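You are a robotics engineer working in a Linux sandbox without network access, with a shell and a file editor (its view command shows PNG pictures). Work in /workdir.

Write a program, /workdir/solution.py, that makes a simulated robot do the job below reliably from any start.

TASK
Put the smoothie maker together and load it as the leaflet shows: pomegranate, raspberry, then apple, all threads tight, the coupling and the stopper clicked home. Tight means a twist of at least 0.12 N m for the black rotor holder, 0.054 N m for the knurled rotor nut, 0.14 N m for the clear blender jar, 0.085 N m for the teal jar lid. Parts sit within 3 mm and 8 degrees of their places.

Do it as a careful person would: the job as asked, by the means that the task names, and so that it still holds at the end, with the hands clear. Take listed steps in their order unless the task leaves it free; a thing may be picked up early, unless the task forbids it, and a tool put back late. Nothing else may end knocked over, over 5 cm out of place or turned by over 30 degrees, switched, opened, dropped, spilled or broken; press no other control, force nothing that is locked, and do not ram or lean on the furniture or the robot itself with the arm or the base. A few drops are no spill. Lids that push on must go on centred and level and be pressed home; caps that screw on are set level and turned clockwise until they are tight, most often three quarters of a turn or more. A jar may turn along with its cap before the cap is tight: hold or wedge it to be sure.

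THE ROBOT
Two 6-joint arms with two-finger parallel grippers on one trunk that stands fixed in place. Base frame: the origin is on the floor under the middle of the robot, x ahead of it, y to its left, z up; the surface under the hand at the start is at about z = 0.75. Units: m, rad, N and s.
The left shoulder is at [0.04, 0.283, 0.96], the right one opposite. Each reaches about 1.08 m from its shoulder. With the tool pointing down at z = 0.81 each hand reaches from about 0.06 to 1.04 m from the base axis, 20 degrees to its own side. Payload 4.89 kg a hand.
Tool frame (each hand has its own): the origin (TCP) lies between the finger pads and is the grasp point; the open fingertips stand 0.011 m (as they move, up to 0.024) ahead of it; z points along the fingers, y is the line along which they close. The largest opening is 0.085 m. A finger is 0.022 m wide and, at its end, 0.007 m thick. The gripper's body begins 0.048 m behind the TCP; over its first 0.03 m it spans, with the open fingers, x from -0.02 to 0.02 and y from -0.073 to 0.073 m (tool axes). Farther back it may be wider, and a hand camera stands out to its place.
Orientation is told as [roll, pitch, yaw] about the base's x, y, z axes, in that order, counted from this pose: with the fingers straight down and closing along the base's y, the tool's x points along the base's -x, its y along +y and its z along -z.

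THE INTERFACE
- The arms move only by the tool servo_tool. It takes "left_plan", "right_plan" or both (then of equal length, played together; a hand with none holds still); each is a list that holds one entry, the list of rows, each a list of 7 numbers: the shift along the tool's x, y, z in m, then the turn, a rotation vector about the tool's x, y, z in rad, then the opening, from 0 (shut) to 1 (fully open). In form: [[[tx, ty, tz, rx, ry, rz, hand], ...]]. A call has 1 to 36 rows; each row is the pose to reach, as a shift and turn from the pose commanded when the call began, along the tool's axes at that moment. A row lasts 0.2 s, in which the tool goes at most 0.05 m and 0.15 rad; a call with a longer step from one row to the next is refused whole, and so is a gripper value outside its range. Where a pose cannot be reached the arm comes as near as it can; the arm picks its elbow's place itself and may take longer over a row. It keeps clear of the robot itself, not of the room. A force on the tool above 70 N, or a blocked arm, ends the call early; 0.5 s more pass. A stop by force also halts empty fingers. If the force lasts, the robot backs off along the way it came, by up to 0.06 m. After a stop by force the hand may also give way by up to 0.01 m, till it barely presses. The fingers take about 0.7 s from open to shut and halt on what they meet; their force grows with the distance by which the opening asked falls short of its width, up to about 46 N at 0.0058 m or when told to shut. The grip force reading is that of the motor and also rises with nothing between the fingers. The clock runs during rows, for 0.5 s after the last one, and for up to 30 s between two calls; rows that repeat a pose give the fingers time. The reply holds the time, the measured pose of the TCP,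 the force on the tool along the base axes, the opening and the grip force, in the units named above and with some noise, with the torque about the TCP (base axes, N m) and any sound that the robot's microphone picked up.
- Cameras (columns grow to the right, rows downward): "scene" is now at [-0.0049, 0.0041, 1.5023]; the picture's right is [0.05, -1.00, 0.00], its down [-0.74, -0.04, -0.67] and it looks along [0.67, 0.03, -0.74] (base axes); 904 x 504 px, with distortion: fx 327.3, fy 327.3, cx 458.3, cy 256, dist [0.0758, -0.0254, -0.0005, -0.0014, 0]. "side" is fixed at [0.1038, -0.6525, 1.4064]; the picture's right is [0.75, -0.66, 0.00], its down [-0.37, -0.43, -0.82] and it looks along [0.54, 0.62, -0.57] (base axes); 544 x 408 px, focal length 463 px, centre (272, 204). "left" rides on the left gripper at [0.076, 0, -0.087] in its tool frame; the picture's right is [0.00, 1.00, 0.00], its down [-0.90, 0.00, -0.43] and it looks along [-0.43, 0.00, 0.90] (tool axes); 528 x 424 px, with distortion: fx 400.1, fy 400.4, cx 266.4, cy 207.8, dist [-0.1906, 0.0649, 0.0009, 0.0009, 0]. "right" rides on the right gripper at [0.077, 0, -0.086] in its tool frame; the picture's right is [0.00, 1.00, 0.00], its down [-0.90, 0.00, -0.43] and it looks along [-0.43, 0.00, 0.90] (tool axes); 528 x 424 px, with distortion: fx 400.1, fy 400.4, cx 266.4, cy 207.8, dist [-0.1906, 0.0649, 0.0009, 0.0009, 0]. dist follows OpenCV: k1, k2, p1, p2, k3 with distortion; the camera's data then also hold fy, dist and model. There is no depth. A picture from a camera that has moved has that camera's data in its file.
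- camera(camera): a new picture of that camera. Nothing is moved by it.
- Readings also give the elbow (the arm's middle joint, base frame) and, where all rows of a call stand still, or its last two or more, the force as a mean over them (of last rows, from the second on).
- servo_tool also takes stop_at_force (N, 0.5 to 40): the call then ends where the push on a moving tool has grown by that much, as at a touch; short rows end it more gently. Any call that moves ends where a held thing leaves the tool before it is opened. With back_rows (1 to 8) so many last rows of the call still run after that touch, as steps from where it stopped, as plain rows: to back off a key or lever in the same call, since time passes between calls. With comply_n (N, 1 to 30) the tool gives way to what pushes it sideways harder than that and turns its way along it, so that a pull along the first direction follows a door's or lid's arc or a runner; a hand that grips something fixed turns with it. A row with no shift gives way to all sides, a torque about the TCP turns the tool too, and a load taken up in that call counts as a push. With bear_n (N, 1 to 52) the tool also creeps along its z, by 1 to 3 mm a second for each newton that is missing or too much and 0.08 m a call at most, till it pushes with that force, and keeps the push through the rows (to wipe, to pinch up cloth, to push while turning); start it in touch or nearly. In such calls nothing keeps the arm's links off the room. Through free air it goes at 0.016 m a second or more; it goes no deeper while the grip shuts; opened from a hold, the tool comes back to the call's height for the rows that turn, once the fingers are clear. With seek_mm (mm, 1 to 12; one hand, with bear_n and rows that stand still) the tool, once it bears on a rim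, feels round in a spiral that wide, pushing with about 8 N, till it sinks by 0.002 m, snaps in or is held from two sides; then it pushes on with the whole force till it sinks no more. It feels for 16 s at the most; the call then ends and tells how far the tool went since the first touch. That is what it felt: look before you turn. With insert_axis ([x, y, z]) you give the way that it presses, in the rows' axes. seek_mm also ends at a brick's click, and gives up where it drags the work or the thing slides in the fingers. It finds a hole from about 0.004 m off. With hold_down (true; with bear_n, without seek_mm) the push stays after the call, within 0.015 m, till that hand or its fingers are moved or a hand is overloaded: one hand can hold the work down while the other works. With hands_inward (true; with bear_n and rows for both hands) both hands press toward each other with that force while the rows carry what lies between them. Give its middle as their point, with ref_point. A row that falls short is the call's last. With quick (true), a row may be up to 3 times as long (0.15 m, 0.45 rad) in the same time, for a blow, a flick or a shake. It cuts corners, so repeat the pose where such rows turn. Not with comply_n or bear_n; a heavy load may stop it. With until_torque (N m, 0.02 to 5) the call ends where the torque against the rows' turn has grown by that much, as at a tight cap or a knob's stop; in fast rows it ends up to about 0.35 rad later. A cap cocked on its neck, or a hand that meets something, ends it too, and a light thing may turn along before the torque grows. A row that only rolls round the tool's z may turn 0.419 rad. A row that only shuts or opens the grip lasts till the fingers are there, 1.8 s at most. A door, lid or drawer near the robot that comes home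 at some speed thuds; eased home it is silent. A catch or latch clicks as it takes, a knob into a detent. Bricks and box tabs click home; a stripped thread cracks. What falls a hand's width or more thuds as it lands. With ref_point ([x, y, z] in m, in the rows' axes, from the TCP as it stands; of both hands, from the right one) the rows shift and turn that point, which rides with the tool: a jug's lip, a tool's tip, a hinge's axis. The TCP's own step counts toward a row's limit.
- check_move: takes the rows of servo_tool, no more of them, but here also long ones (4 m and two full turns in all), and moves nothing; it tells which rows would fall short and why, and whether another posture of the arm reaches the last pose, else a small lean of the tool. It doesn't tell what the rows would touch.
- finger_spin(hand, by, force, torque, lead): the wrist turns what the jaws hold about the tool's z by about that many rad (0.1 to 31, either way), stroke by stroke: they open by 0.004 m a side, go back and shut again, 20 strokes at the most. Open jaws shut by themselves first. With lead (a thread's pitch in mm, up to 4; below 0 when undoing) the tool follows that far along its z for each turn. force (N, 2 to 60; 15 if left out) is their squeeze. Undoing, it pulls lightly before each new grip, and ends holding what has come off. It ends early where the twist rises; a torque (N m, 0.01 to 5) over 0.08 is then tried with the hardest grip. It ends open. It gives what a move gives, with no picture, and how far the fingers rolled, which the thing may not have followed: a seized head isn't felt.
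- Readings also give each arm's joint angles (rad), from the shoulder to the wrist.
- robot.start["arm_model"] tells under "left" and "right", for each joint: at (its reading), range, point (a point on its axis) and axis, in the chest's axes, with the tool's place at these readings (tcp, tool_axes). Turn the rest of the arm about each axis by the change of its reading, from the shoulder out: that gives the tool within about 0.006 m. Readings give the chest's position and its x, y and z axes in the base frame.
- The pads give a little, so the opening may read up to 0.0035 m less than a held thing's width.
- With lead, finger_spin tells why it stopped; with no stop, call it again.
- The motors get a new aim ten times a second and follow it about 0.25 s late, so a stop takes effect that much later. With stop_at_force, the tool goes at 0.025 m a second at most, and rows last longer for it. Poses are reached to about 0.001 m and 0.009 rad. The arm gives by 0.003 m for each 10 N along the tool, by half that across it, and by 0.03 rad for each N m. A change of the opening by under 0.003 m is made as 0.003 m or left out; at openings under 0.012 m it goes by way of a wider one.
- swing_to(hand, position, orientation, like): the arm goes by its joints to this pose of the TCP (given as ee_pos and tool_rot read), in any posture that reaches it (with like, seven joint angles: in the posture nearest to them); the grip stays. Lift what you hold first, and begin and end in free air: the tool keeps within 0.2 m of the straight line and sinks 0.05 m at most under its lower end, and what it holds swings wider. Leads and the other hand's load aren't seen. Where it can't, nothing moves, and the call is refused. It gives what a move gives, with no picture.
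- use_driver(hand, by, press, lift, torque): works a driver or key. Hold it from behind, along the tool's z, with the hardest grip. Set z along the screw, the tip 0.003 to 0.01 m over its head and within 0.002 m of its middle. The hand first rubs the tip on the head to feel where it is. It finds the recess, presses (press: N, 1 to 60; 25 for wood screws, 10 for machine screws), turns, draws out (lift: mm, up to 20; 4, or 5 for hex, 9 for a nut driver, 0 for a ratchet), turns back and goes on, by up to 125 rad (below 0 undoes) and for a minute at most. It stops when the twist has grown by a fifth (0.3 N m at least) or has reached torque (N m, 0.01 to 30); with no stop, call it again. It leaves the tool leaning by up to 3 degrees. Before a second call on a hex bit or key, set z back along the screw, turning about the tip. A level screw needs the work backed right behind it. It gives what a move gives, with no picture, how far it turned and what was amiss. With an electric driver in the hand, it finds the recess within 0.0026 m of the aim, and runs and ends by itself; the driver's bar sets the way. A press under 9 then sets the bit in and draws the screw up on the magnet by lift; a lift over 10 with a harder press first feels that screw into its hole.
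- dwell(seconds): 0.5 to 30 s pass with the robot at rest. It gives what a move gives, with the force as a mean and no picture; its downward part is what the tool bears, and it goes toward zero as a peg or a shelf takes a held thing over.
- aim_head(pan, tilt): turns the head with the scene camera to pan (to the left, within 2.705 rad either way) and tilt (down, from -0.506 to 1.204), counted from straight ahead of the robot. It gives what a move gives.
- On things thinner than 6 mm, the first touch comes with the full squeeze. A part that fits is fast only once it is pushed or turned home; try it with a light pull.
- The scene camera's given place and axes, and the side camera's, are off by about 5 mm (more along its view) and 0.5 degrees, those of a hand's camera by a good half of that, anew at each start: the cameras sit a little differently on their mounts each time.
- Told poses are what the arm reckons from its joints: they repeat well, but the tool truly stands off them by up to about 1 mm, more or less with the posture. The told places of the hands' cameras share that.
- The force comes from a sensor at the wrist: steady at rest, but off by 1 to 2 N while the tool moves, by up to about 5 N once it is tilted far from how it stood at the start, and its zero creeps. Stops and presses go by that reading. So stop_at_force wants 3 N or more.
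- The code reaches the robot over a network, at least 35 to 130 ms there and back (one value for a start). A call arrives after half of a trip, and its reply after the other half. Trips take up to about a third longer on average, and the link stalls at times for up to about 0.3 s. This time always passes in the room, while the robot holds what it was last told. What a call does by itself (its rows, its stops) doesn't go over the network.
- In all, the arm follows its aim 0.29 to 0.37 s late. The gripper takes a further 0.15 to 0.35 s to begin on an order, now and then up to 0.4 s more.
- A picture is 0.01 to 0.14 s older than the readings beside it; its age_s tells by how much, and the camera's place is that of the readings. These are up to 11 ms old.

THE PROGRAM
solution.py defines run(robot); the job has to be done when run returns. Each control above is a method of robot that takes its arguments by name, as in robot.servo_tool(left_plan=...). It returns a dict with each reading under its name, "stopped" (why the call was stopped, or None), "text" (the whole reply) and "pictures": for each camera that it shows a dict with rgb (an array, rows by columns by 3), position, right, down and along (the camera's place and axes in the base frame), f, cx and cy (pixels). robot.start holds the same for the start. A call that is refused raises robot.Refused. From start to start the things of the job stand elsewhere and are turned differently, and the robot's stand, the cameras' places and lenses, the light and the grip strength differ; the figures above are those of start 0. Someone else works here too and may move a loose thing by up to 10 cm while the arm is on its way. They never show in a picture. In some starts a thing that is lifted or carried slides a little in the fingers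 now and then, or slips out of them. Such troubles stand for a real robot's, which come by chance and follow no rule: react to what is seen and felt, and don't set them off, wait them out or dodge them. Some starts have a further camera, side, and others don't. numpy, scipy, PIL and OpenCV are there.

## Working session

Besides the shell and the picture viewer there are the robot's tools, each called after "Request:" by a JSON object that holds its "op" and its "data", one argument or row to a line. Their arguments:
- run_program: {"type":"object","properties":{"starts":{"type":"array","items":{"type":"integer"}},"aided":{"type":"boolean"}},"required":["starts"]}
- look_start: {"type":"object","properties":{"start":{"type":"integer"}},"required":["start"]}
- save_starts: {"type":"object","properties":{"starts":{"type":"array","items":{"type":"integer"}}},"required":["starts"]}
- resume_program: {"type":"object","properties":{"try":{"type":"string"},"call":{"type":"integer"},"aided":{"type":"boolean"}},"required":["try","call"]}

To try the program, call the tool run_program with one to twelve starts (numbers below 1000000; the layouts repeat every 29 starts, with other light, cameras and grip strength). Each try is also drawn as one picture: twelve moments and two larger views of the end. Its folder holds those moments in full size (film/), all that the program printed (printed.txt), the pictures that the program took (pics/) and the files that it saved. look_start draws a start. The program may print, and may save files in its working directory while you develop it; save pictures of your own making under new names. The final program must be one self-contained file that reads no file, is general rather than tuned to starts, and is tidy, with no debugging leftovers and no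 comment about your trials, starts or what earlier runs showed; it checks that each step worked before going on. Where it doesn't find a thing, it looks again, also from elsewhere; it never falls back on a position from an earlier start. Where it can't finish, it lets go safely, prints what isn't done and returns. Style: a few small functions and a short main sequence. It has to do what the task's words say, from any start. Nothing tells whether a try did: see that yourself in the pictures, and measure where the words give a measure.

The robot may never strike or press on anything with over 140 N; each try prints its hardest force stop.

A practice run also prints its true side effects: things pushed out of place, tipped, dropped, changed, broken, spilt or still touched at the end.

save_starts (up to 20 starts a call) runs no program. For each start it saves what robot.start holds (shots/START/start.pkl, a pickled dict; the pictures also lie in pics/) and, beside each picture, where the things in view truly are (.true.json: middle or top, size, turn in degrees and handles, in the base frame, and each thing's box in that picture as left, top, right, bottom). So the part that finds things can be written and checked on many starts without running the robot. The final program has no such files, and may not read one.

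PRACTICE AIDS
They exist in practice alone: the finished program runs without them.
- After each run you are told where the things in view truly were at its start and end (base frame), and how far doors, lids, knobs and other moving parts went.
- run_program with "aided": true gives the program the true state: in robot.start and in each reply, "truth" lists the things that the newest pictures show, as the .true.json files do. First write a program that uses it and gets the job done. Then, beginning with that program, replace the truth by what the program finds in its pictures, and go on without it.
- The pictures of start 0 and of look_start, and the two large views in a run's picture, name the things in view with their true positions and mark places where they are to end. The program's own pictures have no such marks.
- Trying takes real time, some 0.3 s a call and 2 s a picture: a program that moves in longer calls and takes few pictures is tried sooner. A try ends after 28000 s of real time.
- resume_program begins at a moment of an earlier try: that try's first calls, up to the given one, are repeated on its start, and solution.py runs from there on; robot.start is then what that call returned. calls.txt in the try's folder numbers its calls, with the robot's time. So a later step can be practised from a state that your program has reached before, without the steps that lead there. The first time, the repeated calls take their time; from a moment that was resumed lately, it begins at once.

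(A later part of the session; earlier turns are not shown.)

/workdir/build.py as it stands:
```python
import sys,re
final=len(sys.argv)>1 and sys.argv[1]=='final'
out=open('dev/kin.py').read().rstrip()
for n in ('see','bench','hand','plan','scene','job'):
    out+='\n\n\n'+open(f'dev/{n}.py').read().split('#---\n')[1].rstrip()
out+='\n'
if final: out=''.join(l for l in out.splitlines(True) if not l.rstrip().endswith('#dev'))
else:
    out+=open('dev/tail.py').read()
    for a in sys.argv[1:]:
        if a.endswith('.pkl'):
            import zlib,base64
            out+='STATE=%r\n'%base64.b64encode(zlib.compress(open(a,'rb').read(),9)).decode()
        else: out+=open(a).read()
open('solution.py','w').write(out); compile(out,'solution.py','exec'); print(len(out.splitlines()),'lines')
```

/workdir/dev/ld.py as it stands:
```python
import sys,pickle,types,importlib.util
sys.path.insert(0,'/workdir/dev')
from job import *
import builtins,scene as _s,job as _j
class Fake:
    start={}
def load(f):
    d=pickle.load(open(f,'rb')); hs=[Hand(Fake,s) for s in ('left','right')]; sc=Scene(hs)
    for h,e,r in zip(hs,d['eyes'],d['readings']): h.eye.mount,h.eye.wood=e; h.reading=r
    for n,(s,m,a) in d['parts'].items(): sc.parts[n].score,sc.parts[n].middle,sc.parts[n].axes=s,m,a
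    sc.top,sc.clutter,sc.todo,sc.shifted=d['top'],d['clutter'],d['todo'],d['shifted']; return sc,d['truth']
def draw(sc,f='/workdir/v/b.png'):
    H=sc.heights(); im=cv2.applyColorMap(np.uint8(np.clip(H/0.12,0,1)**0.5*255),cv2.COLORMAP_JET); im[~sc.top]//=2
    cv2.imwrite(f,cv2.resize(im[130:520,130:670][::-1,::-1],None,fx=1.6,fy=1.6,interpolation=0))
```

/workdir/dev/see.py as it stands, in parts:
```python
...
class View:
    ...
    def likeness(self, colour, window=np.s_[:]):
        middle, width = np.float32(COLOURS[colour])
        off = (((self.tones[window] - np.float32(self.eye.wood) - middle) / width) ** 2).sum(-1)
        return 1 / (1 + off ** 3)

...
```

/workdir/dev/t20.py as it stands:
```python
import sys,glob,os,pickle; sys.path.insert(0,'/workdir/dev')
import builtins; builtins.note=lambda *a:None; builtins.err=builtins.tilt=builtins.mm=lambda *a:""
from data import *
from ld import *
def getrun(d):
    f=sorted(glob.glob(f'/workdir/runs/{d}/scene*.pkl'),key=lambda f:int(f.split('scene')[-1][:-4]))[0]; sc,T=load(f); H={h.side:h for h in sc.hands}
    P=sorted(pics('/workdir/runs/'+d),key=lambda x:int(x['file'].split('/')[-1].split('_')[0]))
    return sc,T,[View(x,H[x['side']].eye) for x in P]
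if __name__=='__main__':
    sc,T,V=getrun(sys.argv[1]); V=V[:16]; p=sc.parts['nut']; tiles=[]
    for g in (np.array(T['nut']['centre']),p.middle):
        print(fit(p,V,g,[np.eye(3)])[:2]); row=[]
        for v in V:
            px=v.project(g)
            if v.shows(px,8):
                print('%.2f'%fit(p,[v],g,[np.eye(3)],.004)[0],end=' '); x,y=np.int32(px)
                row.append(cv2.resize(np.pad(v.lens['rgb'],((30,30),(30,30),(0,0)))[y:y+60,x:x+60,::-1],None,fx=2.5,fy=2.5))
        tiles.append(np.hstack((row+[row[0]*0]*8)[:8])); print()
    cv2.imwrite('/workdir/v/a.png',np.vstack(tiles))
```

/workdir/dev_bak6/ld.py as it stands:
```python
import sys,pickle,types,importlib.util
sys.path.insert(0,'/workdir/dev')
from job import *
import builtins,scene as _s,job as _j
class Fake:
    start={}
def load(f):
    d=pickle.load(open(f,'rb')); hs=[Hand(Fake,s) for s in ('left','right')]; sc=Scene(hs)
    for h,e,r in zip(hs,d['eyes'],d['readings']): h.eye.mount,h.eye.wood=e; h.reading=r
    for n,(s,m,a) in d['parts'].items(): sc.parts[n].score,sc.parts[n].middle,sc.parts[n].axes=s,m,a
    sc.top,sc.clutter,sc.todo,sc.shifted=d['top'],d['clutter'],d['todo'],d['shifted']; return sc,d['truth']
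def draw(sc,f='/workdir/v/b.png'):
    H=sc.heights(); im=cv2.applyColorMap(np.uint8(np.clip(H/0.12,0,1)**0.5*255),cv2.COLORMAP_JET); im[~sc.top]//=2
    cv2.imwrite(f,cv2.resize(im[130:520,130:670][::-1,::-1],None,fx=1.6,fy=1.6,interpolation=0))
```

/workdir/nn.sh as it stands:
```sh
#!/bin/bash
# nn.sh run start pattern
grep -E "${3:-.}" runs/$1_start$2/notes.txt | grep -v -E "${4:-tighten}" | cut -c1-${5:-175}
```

Request:
{"op": "run_program", "data": {
  "starts": [18,27],
  "aided": true
}}

```text
start 18: the program ran to its end; ended at 3528 s after 1900 calls; force stops 0; side effects: none; picture: runs/064_start18/film.png
truly, at the start (base frame, m): white motor base middle [0.765, 0.018, 0.788], turned 0.0 degrees; pink sealing ring middle [0.615, 0.159, 0.768], turned -90.0 degrees; steel rotor middle [0.706, 0.158, 0.771], turned -90.0 degrees; frozen pomegranate puck middle [0.771, -0.094, 0.763], turned -144.0 degrees; frozen raspberry puck middle [0.6, 0.003, 0.763], turned -80.0 degrees; frozen apple puck middle [0.675, -0.108, 0.763], turned 154.0 degrees; orange drive coupling middle [0.584, -0.117, 0.757], turned -135.0 degrees; black rotor holder middle [0.497, 0.11, 0.777], turned -13.0 degrees; knurled rotor nut middle [0.658, -0.035, 0.756], turned 45.0 degrees; clear blender jar middle [0.898, 0.134, 0.779], turned -92.0 degrees; teal jar lid middle [0.464, 0.009, 0.76], turned -89.0 degrees; white stopper middle [0.513, -0.065, 0.759], turned 47.0 degrees; small drying board middle [0.658, 0.159, 0.76], turned -90.0 degrees; red bottle cap middle [0.58, -0.395, 0.758], turned -90.0 degrees; long white plate middle [0.7, -0.23, 0.753], turned -90.0 degrees; pink bottle cap middle [0.645, -0.395, 0.758], turned -90.0 degrees
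truly, at the end (base frame, m): white motor base middle [0.761, 0.018, 0.788], turned -8.0 degrees; pink sealing ring middle [0.761, 0.018, 0.843], turned -5.0 degrees; steel rotor middle [0.762, 0.017, 0.859], turned 36.0 degrees; frozen pomegranate puck middle [0.759, 0.019, 0.889], turned -78.0 degrees; frozen raspberry puck middle [0.763, 0.017, 0.915], turned -26.0 degrees; frozen apple puck middle [0.759, 0.019, 0.941], turned -133.0 degrees; orange drive coupling middle [0.761, 0.018, 0.823], turned -7.0 degrees; black rotor holder middle [0.761, 0.018, 0.844], turned -132.0 degrees; knurled rotor nut middle [0.761, 0.018, 0.871], turned 166.0 degrees; clear blender jar middle [0.761, 0.018, 0.906], turned -24.0 degrees; teal jar lid middle [0.761, 0.018, 0.97], turned -105.0 degrees; white stopper middle [0.761, 0.018, 0.983], turned -149.0 degrees; black carrying handle middle [0.575, -0.67, 0.77], turned -90.0 degrees
Trouble: dropped for practice
Trouble: dropped for practice
Trouble: dropped for practice
Trouble: dropped for practice
Trouble: dropped for practice
Trouble: dropped for practice
Trouble: dropped for practice
Trouble: dropped for practice
Trouble: dropped for practice
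Trouble: dropped for practice
Trouble: dropped for practice
Trouble: the stopper is not home
The smoothie maker is put together and loaded.

start 27: the program ran to its end; ended at 1978 s after 1038 calls; force stops 0; side effects: none; picture: runs/064_start27/film.png
truly, at the start (base frame, m): white motor base middle [0.676, -0.019, 0.788], turned 167.0 degrees; pink sealing ring middle [0.883, 0.134, 0.768], turned -108.0 degrees; steel rotor middle [0.97, 0.105, 0.771], turned -108.0 degrees; frozen pomegranate puck middle [0.916, -0.323, 0.763], turned -83.0 degrees; frozen raspberry puck middle [0.734, -0.313, 0.763], turned 61.0 degrees; frozen apple puck middle [0.709, -0.193, 0.77], turned 110.0 degrees; orange drive coupling middle [0.728, -0.123, 0.757], turned -159.0 degrees; black rotor holder middle [0.832, -0.054, 0.777], turned -93.0 degrees; knurled rotor nut middle [0.781, 0.215, 0.756], turned -172.0 degrees; clear blender jar middle [0.938, -0.061, 0.779], turned 83.0 degrees; teal jar lid middle [0.597, 0.13, 0.76], turned 14.0 degrees; white stopper middle [0.857, -0.336, 0.759], turned 179.0 degrees; red bottle cap middle [0.73, -0.395, 0.758], turned -90.0 degrees; pink bottle cap middle [0.73, -0.465, 0.758], turned -90.0 degrees; pink bottle cap middle [0.795, -0.395, 0.758], turned -90.0 degrees; yellow bottle cap middle [0.73, -0.535, 0.758], turned -90.0 degrees
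truly, at the end (base frame, m): white motor base middle [0.676, -0.017, 0.788], turned 166.0 degrees; pink sealing ring middle [0.676, -0.017, 0.843], turned -118.0 degrees; steel rotor middle [0.676, -0.018, 0.859], turned -11.0 degrees; frozen pomegranate puck middle [0.916, -0.323, 0.763], turned -83.0 degrees; frozen raspberry puck middle [0.734, -0.313, 0.763], turned 61.0 degrees; frozen apple puck middle [0.64, -0.261, 0.763], turned 110.0 degrees; orange drive coupling middle [0.676, -0.017, 0.823], turned -21.0 degrees; black rotor holder middle [0.676, -0.017, 0.844], turned -88.0 degrees; knurled rotor nut middle [0.673, -0.016, 0.877], turned -120.0 degrees; clear blender jar middle [0.545, -0.102, 0.811], turned 158.0 degrees; teal jar lid middle [0.597, 0.13, 0.76], turned 14.0 degrees; white stopper middle [0.857, -0.336, 0.759], turned 179.0 degrees
Trouble: dropped for practice
Trouble: dropped for practice
Trouble: dropped for practice
Trouble: dropped for practice
Trouble: dropped for practice
Trouble: the nut is not in the grip
Trouble: the right hand finds no place to look from
Trouble: the right hand finds no place to look from
Trouble: the right hand finds no place to look from
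Trouble: the right hand finds no place to look from
Not done: nut, jar, pomegranate, raspberry, apple, lid, stopper
```

```bash
cd /workdir; for s in 18 27; do echo == $s; ./nn.sh 064 $s "DROP|regain|TROUBLE|sought" "practice" 170; done;  ./nn.sh 064 27 "gripped nut" | tail -1; ./nn.sh 064 18 "stopper|snap" "locate|survey|again|hover" | tail -14
```

```text
== 18
[152 t330 p39] DROP coupling tilt 90 [3.7,12.0,3.0]
[163 t356 p40] regain coupling 0.80 True [3.0,12.0,0.0] e[-0.7,0.0,1.7] 90
[235 t473 p64] sought coupling 0.58 True [0.5788,-0.0777,0.7602] e[-1.2,2.3,0.2] 90
[334 t678 p79] DROP holder tilt 0 [0.5,0.5,3.5]
[347 t708 p80] regain holder 0.64 False [1.2,-0.6,0.0] e[0.7,-1.1,-0.5] 0
[470 t912 p108] DROP ring tilt 15 [-0.2,-0.7,7.0]
[679 t1247 p142] DROP rotor tilt 0 [0.5,-0.7,0.0]
[691 t1277 p143] regain rotor 0.54 False [-0.6,-0.6,0.0] e[-1.1,0.1,0.0] 0
[761 t1394 p167] sought rotor 0.34 False [0.5794,-0.0986,0.755] e[-0.6,2.4,0.0] 0
[822 t1511 p178] DROP nut tilt 0 [1.2,-0.4,4.0]
[834 t1540 p179] regain nut 0.56 False [1.2,-0.6,0.0] e[0.0,-0.2,-0.3] 0
[1034 t1944 p207] DROP jar tilt 0 [0.5,0.9,5.5]
[1046 t1973 p208] regain jar 0.28 False [0.6,1.2,0.0] e[0.1,0.3,0.5] 0
[1175 t2206 p236] DROP pomegranate tilt 0 [2.2,-0.9,0.0]
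[1264 t2362 p265] DROP raspberry tilt 0 [2.5,-3.1,0.0]
[1353 t2519 p294] DROP apple tilt 0 [-1.8,-0.9,-1.0]
[1442 t2678 p323] DROP lid tilt 0 [0.5,0.2,5.0]
[1454 t2707 p324] regain lid 0.81 False [0.6,-0.6,0.0] e[0.1,-0.8,0.8] 0
[1585 t2924 p352] DROP stopper tilt 59 [-3.7,-14.4,9.0]
[1595 t2947 p353] regain stopper 0.80 False [-4.2,-16.8,0.0] e[-0.5,-2.4,-7.7] 59
[1667 t3068 p377] sought stopper 0.56 True [0.6599,-0.0951,0.7625] e[-1.1,2.9,0.5] 59
[1731 t3210 p383] TROUBLE the stopper is not home ['assemble', 'go_on', 'make_fast']
[1742 t3234 p384] regain stopper 0.81 False [1.8,-1.2,0.0] e[0.1,-1.3,-3.7] 51
[1814 t3352 p408] sought stopper 0.51 True [0.6163,-0.0396,0.7625] e[-1.7,2.4,-0.5] 90
== 27
[180 t390 p43] DROP coupling tilt 11 [0.5,-1.2,10.0]
[190 t413 p44] regain coupling 0.85 False [2.4,-0.6,0.0] e[1.9,0.6,-5.3] 11
[261 t531 p68] sought coupling 0.58 True [0.5394,0.0597,0.7602] e[-0.6,-0.3,3.2] 0
[261 t531 p68] sought ring 0.25 False [0.7372,0.1382,0.7525] e[-0.8,0.2,0.5] 0
[338 t697 p79] DROP holder tilt 10 [-5.0,6.9,11.5]
[349 t720 p80] regain holder 0.48 False [-6.6,10.2,0.0] e[-1.6,3.3,-8.5] 10
[420 t838 p104] sought ring 0.25 False [0.7372,0.1379,0.7525] e[-0.8,-0.1,0.5] 0
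[420 t838 p104] sought holder 0.41 False [0.5265,0.0132,0.7775] e[-0.5,-0.8,0.5] 0
[499 t996 p114] DROP ring tilt 18 [-1.1,0.0,9.0]
[661 t1264 p145] DROP rotor tilt 0 [-0.2,-0.1,0.0]
[671 t1286 p146] regain rotor 0.40 False [0.0,1.8,0.0] e[0.2,1.9,0.0] 0
[741 t1401 p170] sought rotor 0.38 False [0.7391,0.1175,0.755] e[-0.9,0.5,0.0] 0
[800 t1508 p181] DROP nut tilt 11 [-1.6,1.4,6.0]
[810 t1532 p182] regain nut 0.44 True [-19.8,-24.0,0.0] e[-18.2,-25.4,-2.3] 11
[817 t1548 p182] TROUBLE the nut is not in the grip ['assemble', 'recover', 'regain', 'take']
[873 t1636 p204] sought nut 0.24 True [0.9061,-0.5959,0.7604] e[233.1,-579.9,-116.6] 11
[873 t1636 p204] TROUBLE the right hand finds no place to look from ['assemble', 'prepare', 'look_close', 'look']
[926 t1740 p226] sought nut 0.23 True [0.9062,-0.5954,0.7604] e[233.2,-579.4,-116.6] 11
[926 t1740 p226] TROUBLE the right hand finds no place to look from ['assemble', 'prepare', 'look_close', 'look']
[979 t1846 p248] sought nut 0.26 True [0.906,-0.5955,0.7604] e[233.0,-579.5,-116.6] 11
[979 t1846 p248] TROUBLE the right hand finds no place to look from ['assemble', 'prepare', 'look_close', 'look']
[1032 t1948 p270] sought nut 0.24 True [0.9062,-0.5963,0.7604] e[233.2,-580.3,-116.6] 11
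[1032 t1948 p270] TROUBLE the right hand finds no place to look from ['assemble', 'prepare', 'look_close', 'look']
[817 t1548 p182] gripped nut 0.0 [-0.0,-0.4,-0.2]
[1749 t3249 p384] gripped stopper 0.0181 [0.1,-0.7,0.3]
[1755 t3258 p386] held 0.0 stopper true [-2.8,-0.3,-7.9] tilt 91 w 0.0181
[1756 t3260 p386] put stopper [-0.5,0.4,-4.6]
[1814 t3352 p408] sought stopper 0.51 True [0.6163,-0.0396,0.7625] e[-1.7,2.4,-0.5] 90
[1817 t3390 p409] EXAMINED stopper 0.64 0.74 seen 90 true 90 e[-0.7,2.2,-0.5]
[1837 t3428 p413] gripped stopper 0.0248 [0.7,-0.5,0.4]
[1843 t3437 p415] held 0.0 stopper true [1.7,-1.0,-0.2] tilt 0 w 0.0248
[1844 t3440 p415] put stopper [-0.1,0.5,-1.8]
[1858 t3461 p417] gripped stopper 0.0248 [0.4,0.1,0.5]
[1866 t3470 p420] held 0.0 stopper true [2.0,1.0,0.4] tilt 0 w 0.0248
[1874 t3480 p420] set stopper right foot 0.2302 [0.2,0.1] [0.2,0.7,1.0] 0.053
[1889 t3508 p420] >> ['heard: snap']
[1891 t3514 p420] probe stopper 0.0008 -0.0009 [-1.9,-1.1,46.3] 
[1893 t3516 p420] DONE stopper
```

```bash
cd /workdir; awk -F'[][ ]' '$2>=1596 && $2<=1731' runs/064_start18/notes.txt | grep -v -E "again|survey" | cut -c1-150
```

```text
[1602 t2962 p353] gripped stopper 0.0256 [0.5,0.1,0.2]
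[1608 t2971 p355] held 0.0 stopper true [-2.2,1.2,-7.3] tilt 59 w 0.0256
[1609 t2974 p355] put stopper [0.3,0.1,-4.7]
[1667 t3068 p377] sought stopper 0.56 True [0.6599,-0.0951,0.7625] e[-1.1,2.9,0.5] 59
[1670 t3106 p378] face stopper 0.045 0.050
[1670 t3106 p378] EXAMINED stopper 0.16 0.16 seen 0 true 59 e[-0.3,1.0,-3.0]
[1670 t3106 p378] DONE None
[1674 t3110 p379] locate stopper was 0.59 near 0.65 far 0.65 e[-0.9,1.6,-3.0] moved [-0.6,0.6,0.0]
[1678 t3116 p380] hover stopper right m 4 tilt 0.000 score 0.65 [0.3,-2.1,0.0] e[-0.6,-0.5,-3.0]
[1681 t3122 p380] gripped stopper 0.0267 [0.1,-0.2,0.2]
[1687 t3129 p382] locate lid was 0.44 near 0.80 far 0.80 e[0.0,2.4,0.0] moved [0.3,1.8,0.0]
[1689 t3131 p383] held 0.0 stopper true [1.6,-1.3,-2.3] tilt 57 w 0.0267
[1700 t3143 p383] set stopper right foot 0.2291 [-0.4,-0.4] [0.1,1.1,1.0] 0.057
[1701 t3146 p383]   bear foot 0.2291 [-0.3,0.9,3.0]
[1702 t3163 p383]   seek 2.500 foot 0.2270 [-1.3,-2.4] 
[1716 t3187 p383] probe stopper 0.0116 0.0104 [-3.5,-1.1,46.2] 
[1729 t3208 p383] probe stopper 0.0117 0.0106 [-3.7,-1.3,47.9] 
[1731 t3210 p383] TROUBLE the stopper is not home ['assemble', 'go_on', 'make_fast']
```

```bash
cd /workdir/dev; python3 - <<'E'
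from t20 import *
sc,T,V=getrun('064_start18'); p=sc.parts['stopper']; v=V[377]
cv2.imwrite('/workdir/v/a.png',np.hstack([v.lens['rgb'][...,::-1],cv2.cvtColor(np.uint8(255*v.likeness('white')),8),cv2.cvtColor(np.uint8(255*v.likeness('timber')),8)])[::1,::1]); print(v.position,v.eye.wood, v.tones[130:160,250:280].mean((0,1)), v.tones[130:160,150:180].mean((0,1)))
E
```

```text
[ 0.6615 -0.0932  0.9127] [ 4.880333   -0.01328121  0.26225066] [ 4.4556217  -0.00570953  0.06111374] [ 4.1629810e+00 -1.2907975e-04  2.8252035e-01]
```

View /workdir/v/a.png

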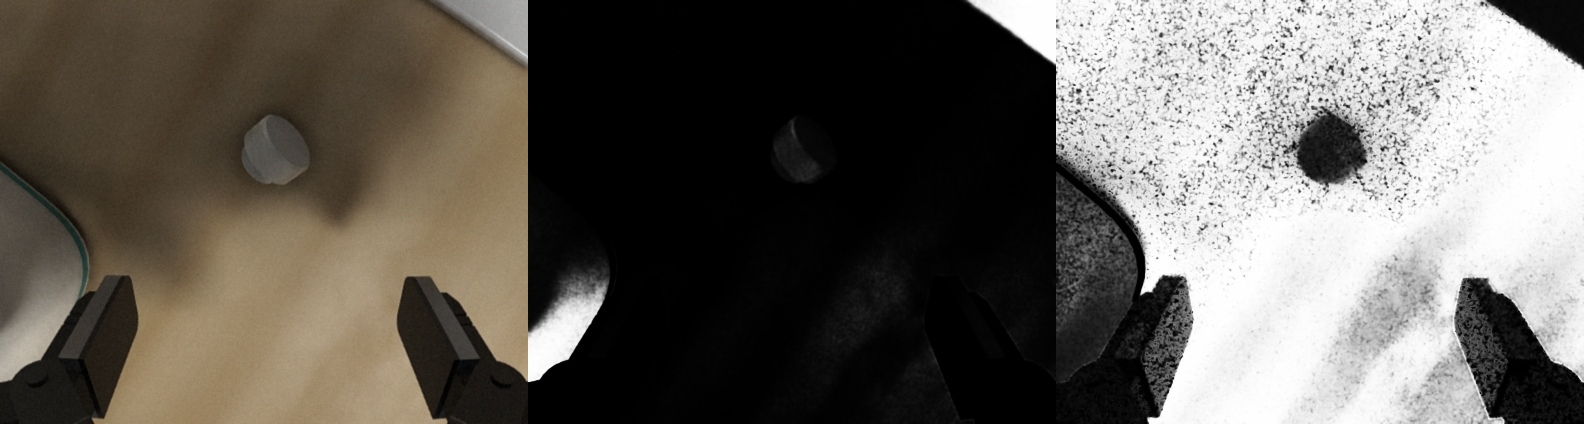

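```bash
cd /workdir; python3 - <<'E'
import re,glob,collections,json,numpy as np
L=collections.defaultdict(list); H=collections.defaultdict(list); E=collections.defaultdict(list)
for d in sorted(glob.glob('runs/06[1-9]_*')+glob.glob('runs/054_*')):
    on=set(['base']); was={}
    for l in open(d+'/notes.txt'):
        w=l.split()[3:]
        if w[0]=='DONE': on.add(w[1])
        if w[0]=='locate':
            k=w[1]+('*' if w[1] in on else ''); was[w[1]]=float(w[3]); L[k].append((max(float(w[5]),float(w[7]))/float(w[3]),d[5:]+l.split()[2][:-1]))
            if w[8][0]=='e' and w[1] not in on: E[k].append(np.hypot(*json.loads(w[8][1:])[:2]))
        if w[0]=='hover': H[w[1]].append(float(w[8])/was[w[1]])
for k,v in sorted(L.items()):
    v.sort(); print('%-12s n%3d'%(k,len(v)),' '.join('%.2f'%a for a,_ in v[:4]),v[0][1],'| hover',np.sort(H.get(k,[]))[:4].round(2),'err',np.sort(E[k])[-3:].round(1))
E
```

```text
apple        n 36 1.05 1.06 1.17 1.18 054_start6p131 | hover [0.77 1.03 1.06 1.08] err [2.9 3.  3.6]
base*        n 40 1.08 1.10 1.11 1.11 054_start24p53 | hover [] err []
coupling     n 97 1.26 1.27 1.27 1.27 054_start4p26 | hover [0.   0.63 1.08 1.08] err [2.4 2.6 2.7]
coupling*    n 30 0.86 0.88 0.90 0.97 054_start14p59 | hover [] err []
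holder       n 35 1.04 1.15 1.16 1.21 064_start27p105 | hover [0.71 0.76 0.76 0.78] err [2.3 2.3 2.9]
holder*      n 24 0.71 0.78 0.84 0.90 054_start23p55 | hover [] err []
jar          n 67 0.50 0.57 0.69 0.75 054_start14p77 | hover [0.16 0.21 0.23 0.33] err [2.9 2.9 3.1]
jar*         n 98 0.55 0.58 0.60 0.61 061_start8p106 | hover [] err []
lid          n 48 0.43 1.11 1.11 1.11 054_start10p90 | hover [-0.    0.76  0.94  1.03] err [ 2.4  2.5 10.1]
lid*         n 25 1.11 1.11 1.11 1.11 054_start24p112 | hover [] err []
nut          n 40 0.91 0.95 0.97 0.98 061_start19p78 | hover [0.   0.31 0.33 0.37] err [2.3 2.9 2.9]
pomegranate  n 38 1.07 1.19 1.21 1.22 061_start22p189 | hover [0.51 0.59 0.7  0.86] err [2.4 2.5 2.9]
raspberry    n 55 1.20 1.20 1.22 1.23 061_start17p100 | hover [0.7  0.88 0.93 0.94] err [2.9 3.2 3.6]
ring         n 52 0.98 1.04 1.06 1.08 054_start1p58 | hover [0.93 0.96 0.96 0.98] err [2.5 2.5 2.7]
ring*        n 74 0.48 0.50 0.51 0.51 054_start12p91 | hover [] err []
rotor        n 41 1.27 1.30 1.36 1.36 054_start2p66 | hover [0.79 0.83 0.83 0.86] err [2.  2.  2.2]
stopper      n 32 1.03 1.10 1.15 1.16 061_start15p121 | hover [0.19 0.2  0.95 1.03] err [2.8 2.8 3.2]
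```

```bash
cd /workdir; cp -r dev dev_bak7; python3 build.py final; wc solution.py; cat dev/job.py
```

```text
1275 lines
 1275  7824 62270 solution.py
from scene import *
#---
STROKE, CROSS = (2.6, -2.3), (1.0, -0.57)
# The opening of the fingers, the height over the table at which their tips must come to rest, and the push.
PROBES = {"coupling": (0.0, 0.0799, 47), "holder": (0.02, 0.1045, 5), "ring": (0.052, 0.0953, 5), "nut": (0.0, 0.1263, 5),
          "jar": (0.05, 0.2172, 5), "lid": (0.03, 0.2303, 5), "stopper": (0.0, 0.241, 47)}
STILL = [np.zeros(6)] * 4
TRIES = 6


def survey(scene, wide):
    """Looks over the table from above, each hand on its side."""
    views, inner = [], [(0.46, 0.31), (0.46, 0.1), (0.62, 0.1), (0.78, 0.1), (0.92, 0.1), (0.92, 0.31), (0.78, 0.31), (0.62, 0.31)]
    for hand in scene.hands:
        hand.grip(0.085)
        for x, y in inner + [(0.88, 0.54), (0.68, 0.54), (0.48, 0.54)] * wide:
            roll, target = hand.roll(*hand.pose()), np.array([x + 0.06 * (x > 0.9), y * hand.sign, TABLE])
            poses = [pose for pose in gazes(np.array([x, y * hand.sign, 1.2]), target) if hand.reaches(*pose)]
            hand.go(*min(poses, key=lambda pose: abs(pose[1][0, 1]) + 0.1 * abs(hand.roll(*pose) - roll)))
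            views.append(hand.snap())
        hand.go(*hand.rest)
    if not scene.sightings:
        scene.acquaint(views)
    scene.learn(views)
    save(scene)  #dev
    note("survey", *[f"{p.name[:4]} {p.score:.2f} {err(p, p.middle)}" for p in scene.parts.values()])  #dev


def tune(scene):
    """Has each hand look at a near part from three sides, which tells how its camera sits."""
    for hand in scene.hands:
        part = min((scene.parts[name] for name in ("coupling", "lid", "stopper", "holder")),
                   key=lambda part: abs(apart(part.middle, hand.shoulder) - 0.6))
        room = use(scene, hand)
        scene.sightings.append((copy.copy(part), [hand.look(room, part.middle, 0.2, roll) for roll in (2.1, 0.0, -2.1)]))
    calibrate([hand.eye for hand in scene.hands], scene.sightings)
    scene.tuned = True
    note("mounts", *[(hand.eye.mount * 1000).round(1) for hand in scene.hands])  #dev


def use(scene, hand):
    """Sends the other hands to rest, and gives the room in which this one moves."""
    room = scene.room()
    for other in scene.hands:
        if other is not hand and apart(other.pose()[0], other.rest[0]) > 0.02:
            other.travel(room, *other.rest)
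    return room


def close_in(scene, part, choose):
    """Brings a hand over the part, and again if it has been moved meanwhile. Gives the plan to take it, if there still is one."""
    plan = choose(part)
    for again in range(4):
        if plan is None:
            return None
        before = part.middle
        scene.locate(part, plan.hand.look(use(scene, plan.hand), before, 0.24, plan.hand.roll(plan.p, plan.R)))
        plan = choose(part)
        if plan is None:
            return None
        room = use(scene, plan.hand)
        plan.hand.grip(plan.width + SLACK)
        plan.hand.travel(room, *way_in(plan.p, plan.R)[-1])
        score, middle, _ = fit(part, [plan.hand.snap()], part.middle, [part.axes])
        note("hover", part.name, plan.hand.side, "m", plan.margin, "tilt", np.hypot(*plan.R[:2, 2]).round(2), "score %.2f" % score, mm(middle - part.middle), err(part, middle))  #dev
        if score > 0.35 * part.score and apart(middle, part.middle) < 0.006 or again and apart(before, part.middle) < 0.003:
            return plan
    raise Trouble(f"the {part.name} can't be made out")


def look_close(scene, part):
    if part.name in FACES and (part.fallen or part.lies()):
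        hand = min(scene.hands, key=lambda hand: apart(hand.shoulder, part.middle))
        scene.examine(part, hand.look(use(scene, hand), part.middle, 0.15, hand.roll(*hand.pose())))


def grips(hand, part):
    return max(FITS[part.name].width - 0.007, 0.002) < hand.read("gripper_width") < FITS[part.name].width + 0.003


def take(part, plan, lift=0.02):
    """Goes in from over the part, grips it and lifts it."""
    hand = plan.hand
    hand.go(*way_in(plan.p, plan.R)[-1])
    G.hold.add(part.name)  #dev
    hand.touch(plan.p + plan.R[:, 2] * 0.003 * racked(part), 4 if racked(part) else 6)
    if np.linalg.norm(hand.pose()[0] - plan.p) > 0.0045:
        raise Trouble(f"the fingers met something beside the {part.name}")
    hand.grip(0)
    note("gripped", part.name, hand.read("gripper_width"), mm(hand.pose()[0] - plan.p))  #dev
    if grips(hand, part):
        hand.take_up(part, plan.p)
        hand.go(hand.pose()[0] + UP * lift, step=0.008)
    if not grips(hand, part):
        raise Trouble(f"the {part.name} is not in the grip")


def let_go(hand, middle):
    """Opens the fingers and draws the hand back from the part, which stays at middle."""
    part, (p, R) = hand.load, hand.pose()
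    hand.grip(hand.read("gripper_width") + 0.011)
    hand.load, part.middle, part.axes = None, middle, R @ hand.axes
    part.axes = swing(part.axes[:, 2], unit(part.axes[:, 2] * ([1, 1, 0] if part.lies() else UP))) @ part.axes
    hand.go(p - R[:, 2] * HOVER, step=0.02)


def put_down(scene, hand, p, R):
    hand.travel(scene.room(), p + UP * 0.02, R)
    hand.slid()  #dev
    hand.touch(p - UP * 0.012)
    note("put", hand.load.name, mm(hand.pose()[0] - p))  #dev
    let_go(hand, np.append(hand.carried().middle[:2], (p + R @ hand.offset)[2]))
    scene.settle()


def make_room(scene, parts):
    """Moves parts to free places until each of these can be taken from straight above."""
    for _ in range(20):
        part = scene.next_errand(parts)
        if part is None:
            return
        plan = close_in(scene, part, scene.errand)
        if plan:
            scene.shifted.add(part.name)
            take(part, plan)
            put_down(scene, plan.hand, *plan.put)
            if part.stands():
                look_close(scene, part)
    raise Trouble("the parts can't be laid out")


def fetch(scene, part):
    """Gives the hand that has taken the part from straight above."""
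    for _ in range(4):
        make_room(scene, [part])
        plan = close_in(scene, part, scene.fitting)
        if plan:
            take(part, plan)
            return plan.hand
    raise Trouble(f"the {part.name} can't be taken")


def draw_nearer(scene):
    """Brings the base a little toward the robot if no hand could stand upright over the whole machine."""
    base = scene.base
    for _ in range(3):
        plan = scene.too_far() and close_in(scene, base, scene.base_grip)
        if plan:
            hand, way = plan.hand, (plan.hand.shoulder - base.middle) * [1, 1, 0]
            take(base, plan, 0.01)
            note("weight", hand.read("ft_force"), mm(hand.pose()[0] - plan.p))  #dev
            hand.touch(hand.pose()[0] + way - unit(way) * (REACH - 0.005), 25)
            hand.touch(hand.pose()[0] - UP * 0.012)
            let_go(hand, np.append(hand.pose()[0][:2], base.middle[2]))
            scene.settle()
            note("drawn", base.middle, apart(base.middle, hand.shoulder), hand.snap() and err(base, base.middle))  #dev


def aim(scene, hand, part):
    """Looks past the held part at its place; gives the pose that holds it there with its foot on the table's level."""
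    mark, hang = scene.mark(), hand.offset[2] + part.height / 2
    height = max(mark.middle[2] + mark.height / 2 + 0.11, TABLE + scene.clearance(part) + hang + 0.007)
    for _ in range(3):
        before, R = mark.middle, hand.plumb(mark.middle, STROKE[0])
        hand.travel(scene.room(), np.append(before[:2] - R[:2, 0] * (EYE[0] - max(mark.radius, 0.027)), height), R)
        scene.locate(mark, hand.snap())
        if scene.too_far() and apart(before, mark.middle) > 0.02:
            raise Trouble("the base has been moved out of reach")
        if apart(before, mark.middle) < 0.01:
            return hand.holding(np.append(scene.base.middle[:2], TABLE + part.height / 2), R @ hand.axes)
    raise Trouble(f"the place of the {part.name} can't be made out")


def set_on(scene, hand, part):
    """Lowers the part into its place, feeling for the way in where it meets a rim."""
    rim, rest = FITS[part.name].rim, FITS[part.name].rest
    p, R = aim(scene, hand, part)
    hand.go(p + UP * scene.clearance(part), R, step=0.02)
    if hand.slid():
        raise Trouble(f"the {part.name} has slid in the fingers")
    hand.tare()
    hand.touch(p + UP * (rim + 0.006))
    if (hand.pose()[0] - p)[2] < rim + 0.007:
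        hand.steady(p + UP * (rim + 0.004), R)
    if not hand.touch(p + UP * (rest - 0.007)):
        raise Trouble(f"the place of the {part.name} is not felt")
    note("set", part.name, hand.side, "foot %.4f" % (hand.pose()[0] - p)[2], mm(hand.pose()[0] - p)[:2], hand.read("ft_force"), hand.idle)  #dev
    if part.name == "ring":
        return
    hand.rows(STILL * 2, bear_n=4)
    note("  bear", "foot %.4f" % (hand.pose()[0] - p)[2], hand.read("ft_force"))  #dev
    for width in (2.5, 5):
        if (hand.pose()[0] - p)[2] > min((rim + rest) / 2, rest + 0.003):
            hand.rows(STILL, bear_n=25 if part.name == "coupling" else 8, seek_mm=width)
            note("  seek", width, "foot %.4f" % (hand.pose()[0] - p)[2], mm(hand.pose()[0] - p)[:2], str(hand.reading["stopped"])[-70:-40])  #dev
    if (hand.pose()[0] - p)[2] > rest + 0.003:
        raise Trouble(f"the {part.name} doesn't go in")


def twist(hand, angle, step, **options):
    """Turns the held part clockwise about its own axis while pressing on it."""
    rows = [[0, 0, 0, 0, 0, step * (k + 1)] for k in range(min(round(angle / step), 36))]
    stopped = hand.rows(rows, bear_n=6, ref_point=[float(x) for x in hand.offset], **options)
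    if stopped and "torque grew" not in stopped:
        raise Trouble(f"the {hand.load.name} can't be turned: {stopped}")


def tighten(hand, goal):
    """Turns on in small steps as long as the thread resists; tells whether it has got tight."""
    twists = []
    while len(twists) < 3 or np.mean(twists[-3:]) > 0.4 * goal and hand.roll(*hand.pose()) > STROKE[1] - 0.55:
        twist(hand, 0.02, 0.02)
        twists.append(hand.torque())
        if twists[-1] > goal:
            again = [hand.rest_torque() for _ in range(2)]
            note("  tight?", np.array(twists).round(3), np.array(again).round(3), hand.roll(*hand.pose()).round(2), hand.pose()[0][2])  #dev
            if np.mean([twists[-1], *again]) > goal:
                return True
    note("  loose", np.array(twists), hand.roll(*hand.pose()).round(2), hand.pose()[0][2], hand.read("ft_force"))  #dev
    return False


def regrip(hand):
    """Lets go, turns the hand back to the start of a stroke and grips again."""
    p, R = hand.pose()
    back = STROKE[0] - hand.roll(p, R)
    hand.grip(hand.read("gripper_width") + 0.011)
    hand.rows([[0, 0, 0, 0, 0, -back * k / 14] for k in range(1, 15)])
    hand.go(p + R @ (hand.offset * [1, 1, 0]), turn(UP * back) @ swing(R[:, 2], -UP) @ R)
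    hand.offset[:2] = 0
    hand.grip(0)


def screw(hand, part):
    """Screws the part on, stroke by stroke, until it is tight."""
    goal, turned = FITS[part.name].twist, 0
    while turned < (55 if part.name == "nut" else 20):
        if hand.roll(*hand.pose()) < STROKE[1] + 0.3:
            regrip(hand)
        roll = hand.roll(*hand.pose())
        twist(hand, roll - STROKE[1], 0.07, until_torque=max(0.5 * goal, 0.05))
        if tighten(hand, goal):
            return
        turned += max(roll - hand.roll(*hand.pose()), 0.2)
    raise Trouble(f"the {part.name} doesn't get tight")


def probe(hand, part, R):
    """Presses on the part with the fingertips, and tells by their height whether it is home."""
    opening, top, push = PROBES[part.name]
    p = np.append(part.middle[:2], TABLE + top + fingertips(opening))
    hand.grip(opening)
    hand.go(p + UP * 0.035, R)
    hand.steady(p + UP * 0.018, R)
    hand.touch(p - UP * 0.004)
    first = hand.pose()[0][2] - p[2]  #dev
    for force in np.linspace(5, push, push // 14 + 1):
        hand.rows(STILL * 3, bear_n=float(force))
    proud = hand.pose()[0][2] - p[2]
    note("probe", part.name, "%.4f %.4f" % (first, proud), hand.read("ft_force"), extra(hand))  #dev
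    hand.go(p + UP * 0.035, step=0.02)
    return abs(proud) < (0.002 if part.name == "ring" else 0.0028) and (hand.clicked or part.name not in ("coupling", "stopper"))


def feel_axis(hand, ring):
    """Shuts the hand on the holder's flange, both ways across, which tells exactly where the ring belongs."""
    for roll in CROSS:
        p, R = np.append(ring.middle[:2], TABLE + 0.084 + fingertips(0.059)), hand.plumb(ring.middle, roll)
        hand.grip(0.074)
        hand.go(p + UP * 0.06, R)
        hand.go(p + UP * 0.025, R)
        hand.touch(p, 6)
        hand.grip(0)
        note("axis", hand.read("gripper_width"), mm((hand.pose()[0] - p) @ R[:, 1]), hand.read("ft_force"))  #dev
        ring.middle = ring.middle + R[:, 1] * ((hand.pose()[0] - p) @ R[:, 1])
        hand.grip(0.068)
        hand.go(p + UP * 0.06, step=0.02)


def level(hand, ring):
    """Pinches a ring that hangs askew on the holder's neck at its high side, which levels it, and lets it down again."""
    leans = [turn(upright(k * np.pi / 12)[:, 0] * 0.24) for k in range(24)]
    score, _, axes = fit(ring, [hand.snap()], ring.middle + UP * 0.0065, leans, 0.002)
    high = -unit(axes[:, 2] * [1, 1, 0])
    p = np.append((ring.middle + high * (ring.radius - FITS["ring"].width / 2))[:2], TABLE + 0.105 + fingertips(0))
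    R = min((upright(np.arctan2(high[0], -high[1]) + k * np.pi) for k in (0, 1)), key=lambda R: abs(hand.roll(p, R)))
    note("level", "%.2f" % score, high, tilt(ring), err(ring, ring.middle))  #dev
    hand.go(p + UP * 0.03, R)
    hand.grip(0.017)
    hand.touch(p + UP * 0.002)
    hand.steady(p, R)
    hand.grip(0)
    note("  pinch", hand.read("gripper_width"), mm(hand.pose()[0] - p), hand.read("ft_force"), hand.snap() and tilt(ring))  #dev
    hand.steady(p, R)
    hand.touch(p - UP * 0.004, 3)
    note("  down", hand.read("gripper_width"), mm(hand.pose()[0] - p), hand.read("ft_force"), hand.snap() and tilt(ring))  #dev
    hand.grip(0.017)
    hand.go(p + UP * 0.04, step=0.02)


def seen_home(scene, hand, part):
    """Whether the part is seen from above to lie in its place."""
    view = hand.look(scene.room(), part.middle, 0.2 + TABLE + FITS[part.name].rim - part.middle[2], hand.roll(*hand.pose()))
    score, middle, _ = fit(part, [view], part.middle, part.rests(False)[0])
    note("check", part.name, "%.2f" % score, mm(middle - part.middle), err(part, part.middle), tilt(part))  #dev
    return score > 0.25 and apart(middle, part.middle) < 0.008


def is_home(scene, hand, part):
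    """Checks the part that has just been let go, and helps it home where a press or a pinch can do that."""
    if part.name not in PROBES:
        return seen_home(scene, hand, part)
    if part.name != "ring":
        return any(probe(hand, part, hand.pose()[1]) for _ in range(2))
    for _ in range(8):
        feel_axis(hand, part)
        if all(probe(hand, part, hand.plumb(part.middle, roll)) for roll in CROSS[::-1]):
            return True
        level(hand, part)
    return False


def make_fast(scene, hand, part):
    """Takes a part that has been set on the rest of its way, lets go of it and checks it."""
    if FITS[part.name].twist:
        screw(hand, part)
    if hand.load:
        if part.name in PROBES:
            scene.base.middle[:2] = hand.carried().middle[:2]
        let_go(hand, scene.seat(part))
    part.middle = scene.seat(part)
    if not is_home(scene, hand, part):
        raise Trouble(f"the {part.name} is not home")
    scene.todo.remove(part.name)
    done(scene, part)  #dev


def lay_aside(scene, hand):
    """Puts what the hand holds down on the table, unless it is fast on the machine; tells whether it did."""
    part = hand.load
    if part not in scene.loose() or not grips(hand, part) or hand.touch(hand.pose()[0] + UP * 0.03, 8):
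        return False
    carried, plan = hand.carried(), Plan(hand, *hand.pose(), FITS[part.name].width)
    for p, R, _ in placings(carried, plan, scene.room(), scene.spots(carried)):
        put_down(scene, hand, p, R)
        return True
    raise Trouble(f"there is no place for the {part.name}")


def withdraw(scene, hand):
    """Empties the hand and takes it up and out of the way."""
    if not lay_aside(scene, hand):
        if hand.load:
            hand.load.middle, hand.load.fallen, hand.load = hand.carried().middle, True, None
        hand.grip(hand.opening or hand.read("gripper_width") + 0.011)
        p, R = hand.pose()
        hand.line(p - R[:, 2] * HOVER * (p[2] < 1.04), step=0.02)
    hand.line(*hand.raised(*hand.pose(), hand.rest[0][2]))
    hand.go(*hand.rest)


def regain(scene, hand, part):
    """Looks at a part that was left on the machine and takes hold of it, unless it is one that sinks out of reach."""
    fall = FITS[part.name].rest - FITS[part.name].home
    guess = scene.seat(part) + UP * fall
    view = hand.look(scene.room(), guess, 0.2, STROKE[0])
    if fall < 0.01:
        score, part.middle, part.axes = best(fit(part, [view], guess, part.rests(lying)[0], 0.024) for lying in {False, part.name in FACES})
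        note("regain", part.name, "%.2f" % score, part.lies(), mm(part.middle - guess), err(part, part.middle), tilt(part))  #dev
        if score < 0.45 * part.score:
            raise Trouble(f"the {part.name} is not on the machine")
        part.middle = part.middle + UP * (guess[2] - part.height / 2 - part.foot())
        found = (lying_grasps if part.lies() else grasps)(part, [0.0])
        plan = Plan(hand, *min(found, key=lambda grasp: abs(hand.roll(*grasp[:2]) - 1.5) + 9 * grasp[1][2, 2]))
        hand.grip(plan.width + SLACK)
        hand.tare()
        take(part, plan, 0)
        part.fallen = True


def recover(scene, part):
    """Finishes a part that was left on the machine, or lays it aside. If both fail, it has to be sought on the table."""
    hand = scene.fitters()[0]
    try:
        regain(scene, hand, part)
        if not lay_aside(scene, hand):
            make_fast(scene, hand, part)
    except Trouble:
        part.middle, part.fallen = None, True
        raise


def prepare(scene, again):
    survey(scene, wide=again)
    if not scene.tuned:
        tune(scene)
    for part in scene.loose():
        look_close(scene, part)
    draw_nearer(scene)
    make_room(scene, scene.loose())
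    done(scene, None)  #dev


def assemble(scene, again):
    if restore(scene): return go_on(scene)  #dev
    for hand in scene.hands:
        withdraw(scene, hand)
    if scene.seated(scene.loose()[0]):
        return recover(scene, scene.loose()[0])
    prepare(scene, again)
    go_on(scene)  #dev
def go_on(scene):  #dev
    for part in scene.loose():
        hand = fetch(scene, part)
        set_on(scene, hand, part)
        make_fast(scene, hand, part)


def run(robot):
    robot = Log(robot)  #dev
    scene, troubles = Scene([Hand(robot, side) for side in ("left", "right")]), collections.Counter()
    while scene.todo and troubles[scene.todo[0]] < TRIES:
        try:
            assemble(scene, again=bool(troubles))
        except (Trouble, robot.Refused) as trouble:
            print("Trouble:", trouble)
            troubles[scene.todo[0]] += 1
            dump(scene, trouble)  #dev
    for hand in scene.hands:
        with contextlib.suppress(Trouble, robot.Refused):
            withdraw(scene, hand)
    print("Not done: " + ", ".join(scene.todo) if scene.todo else "The smoothie maker is put together and loaded.")
```

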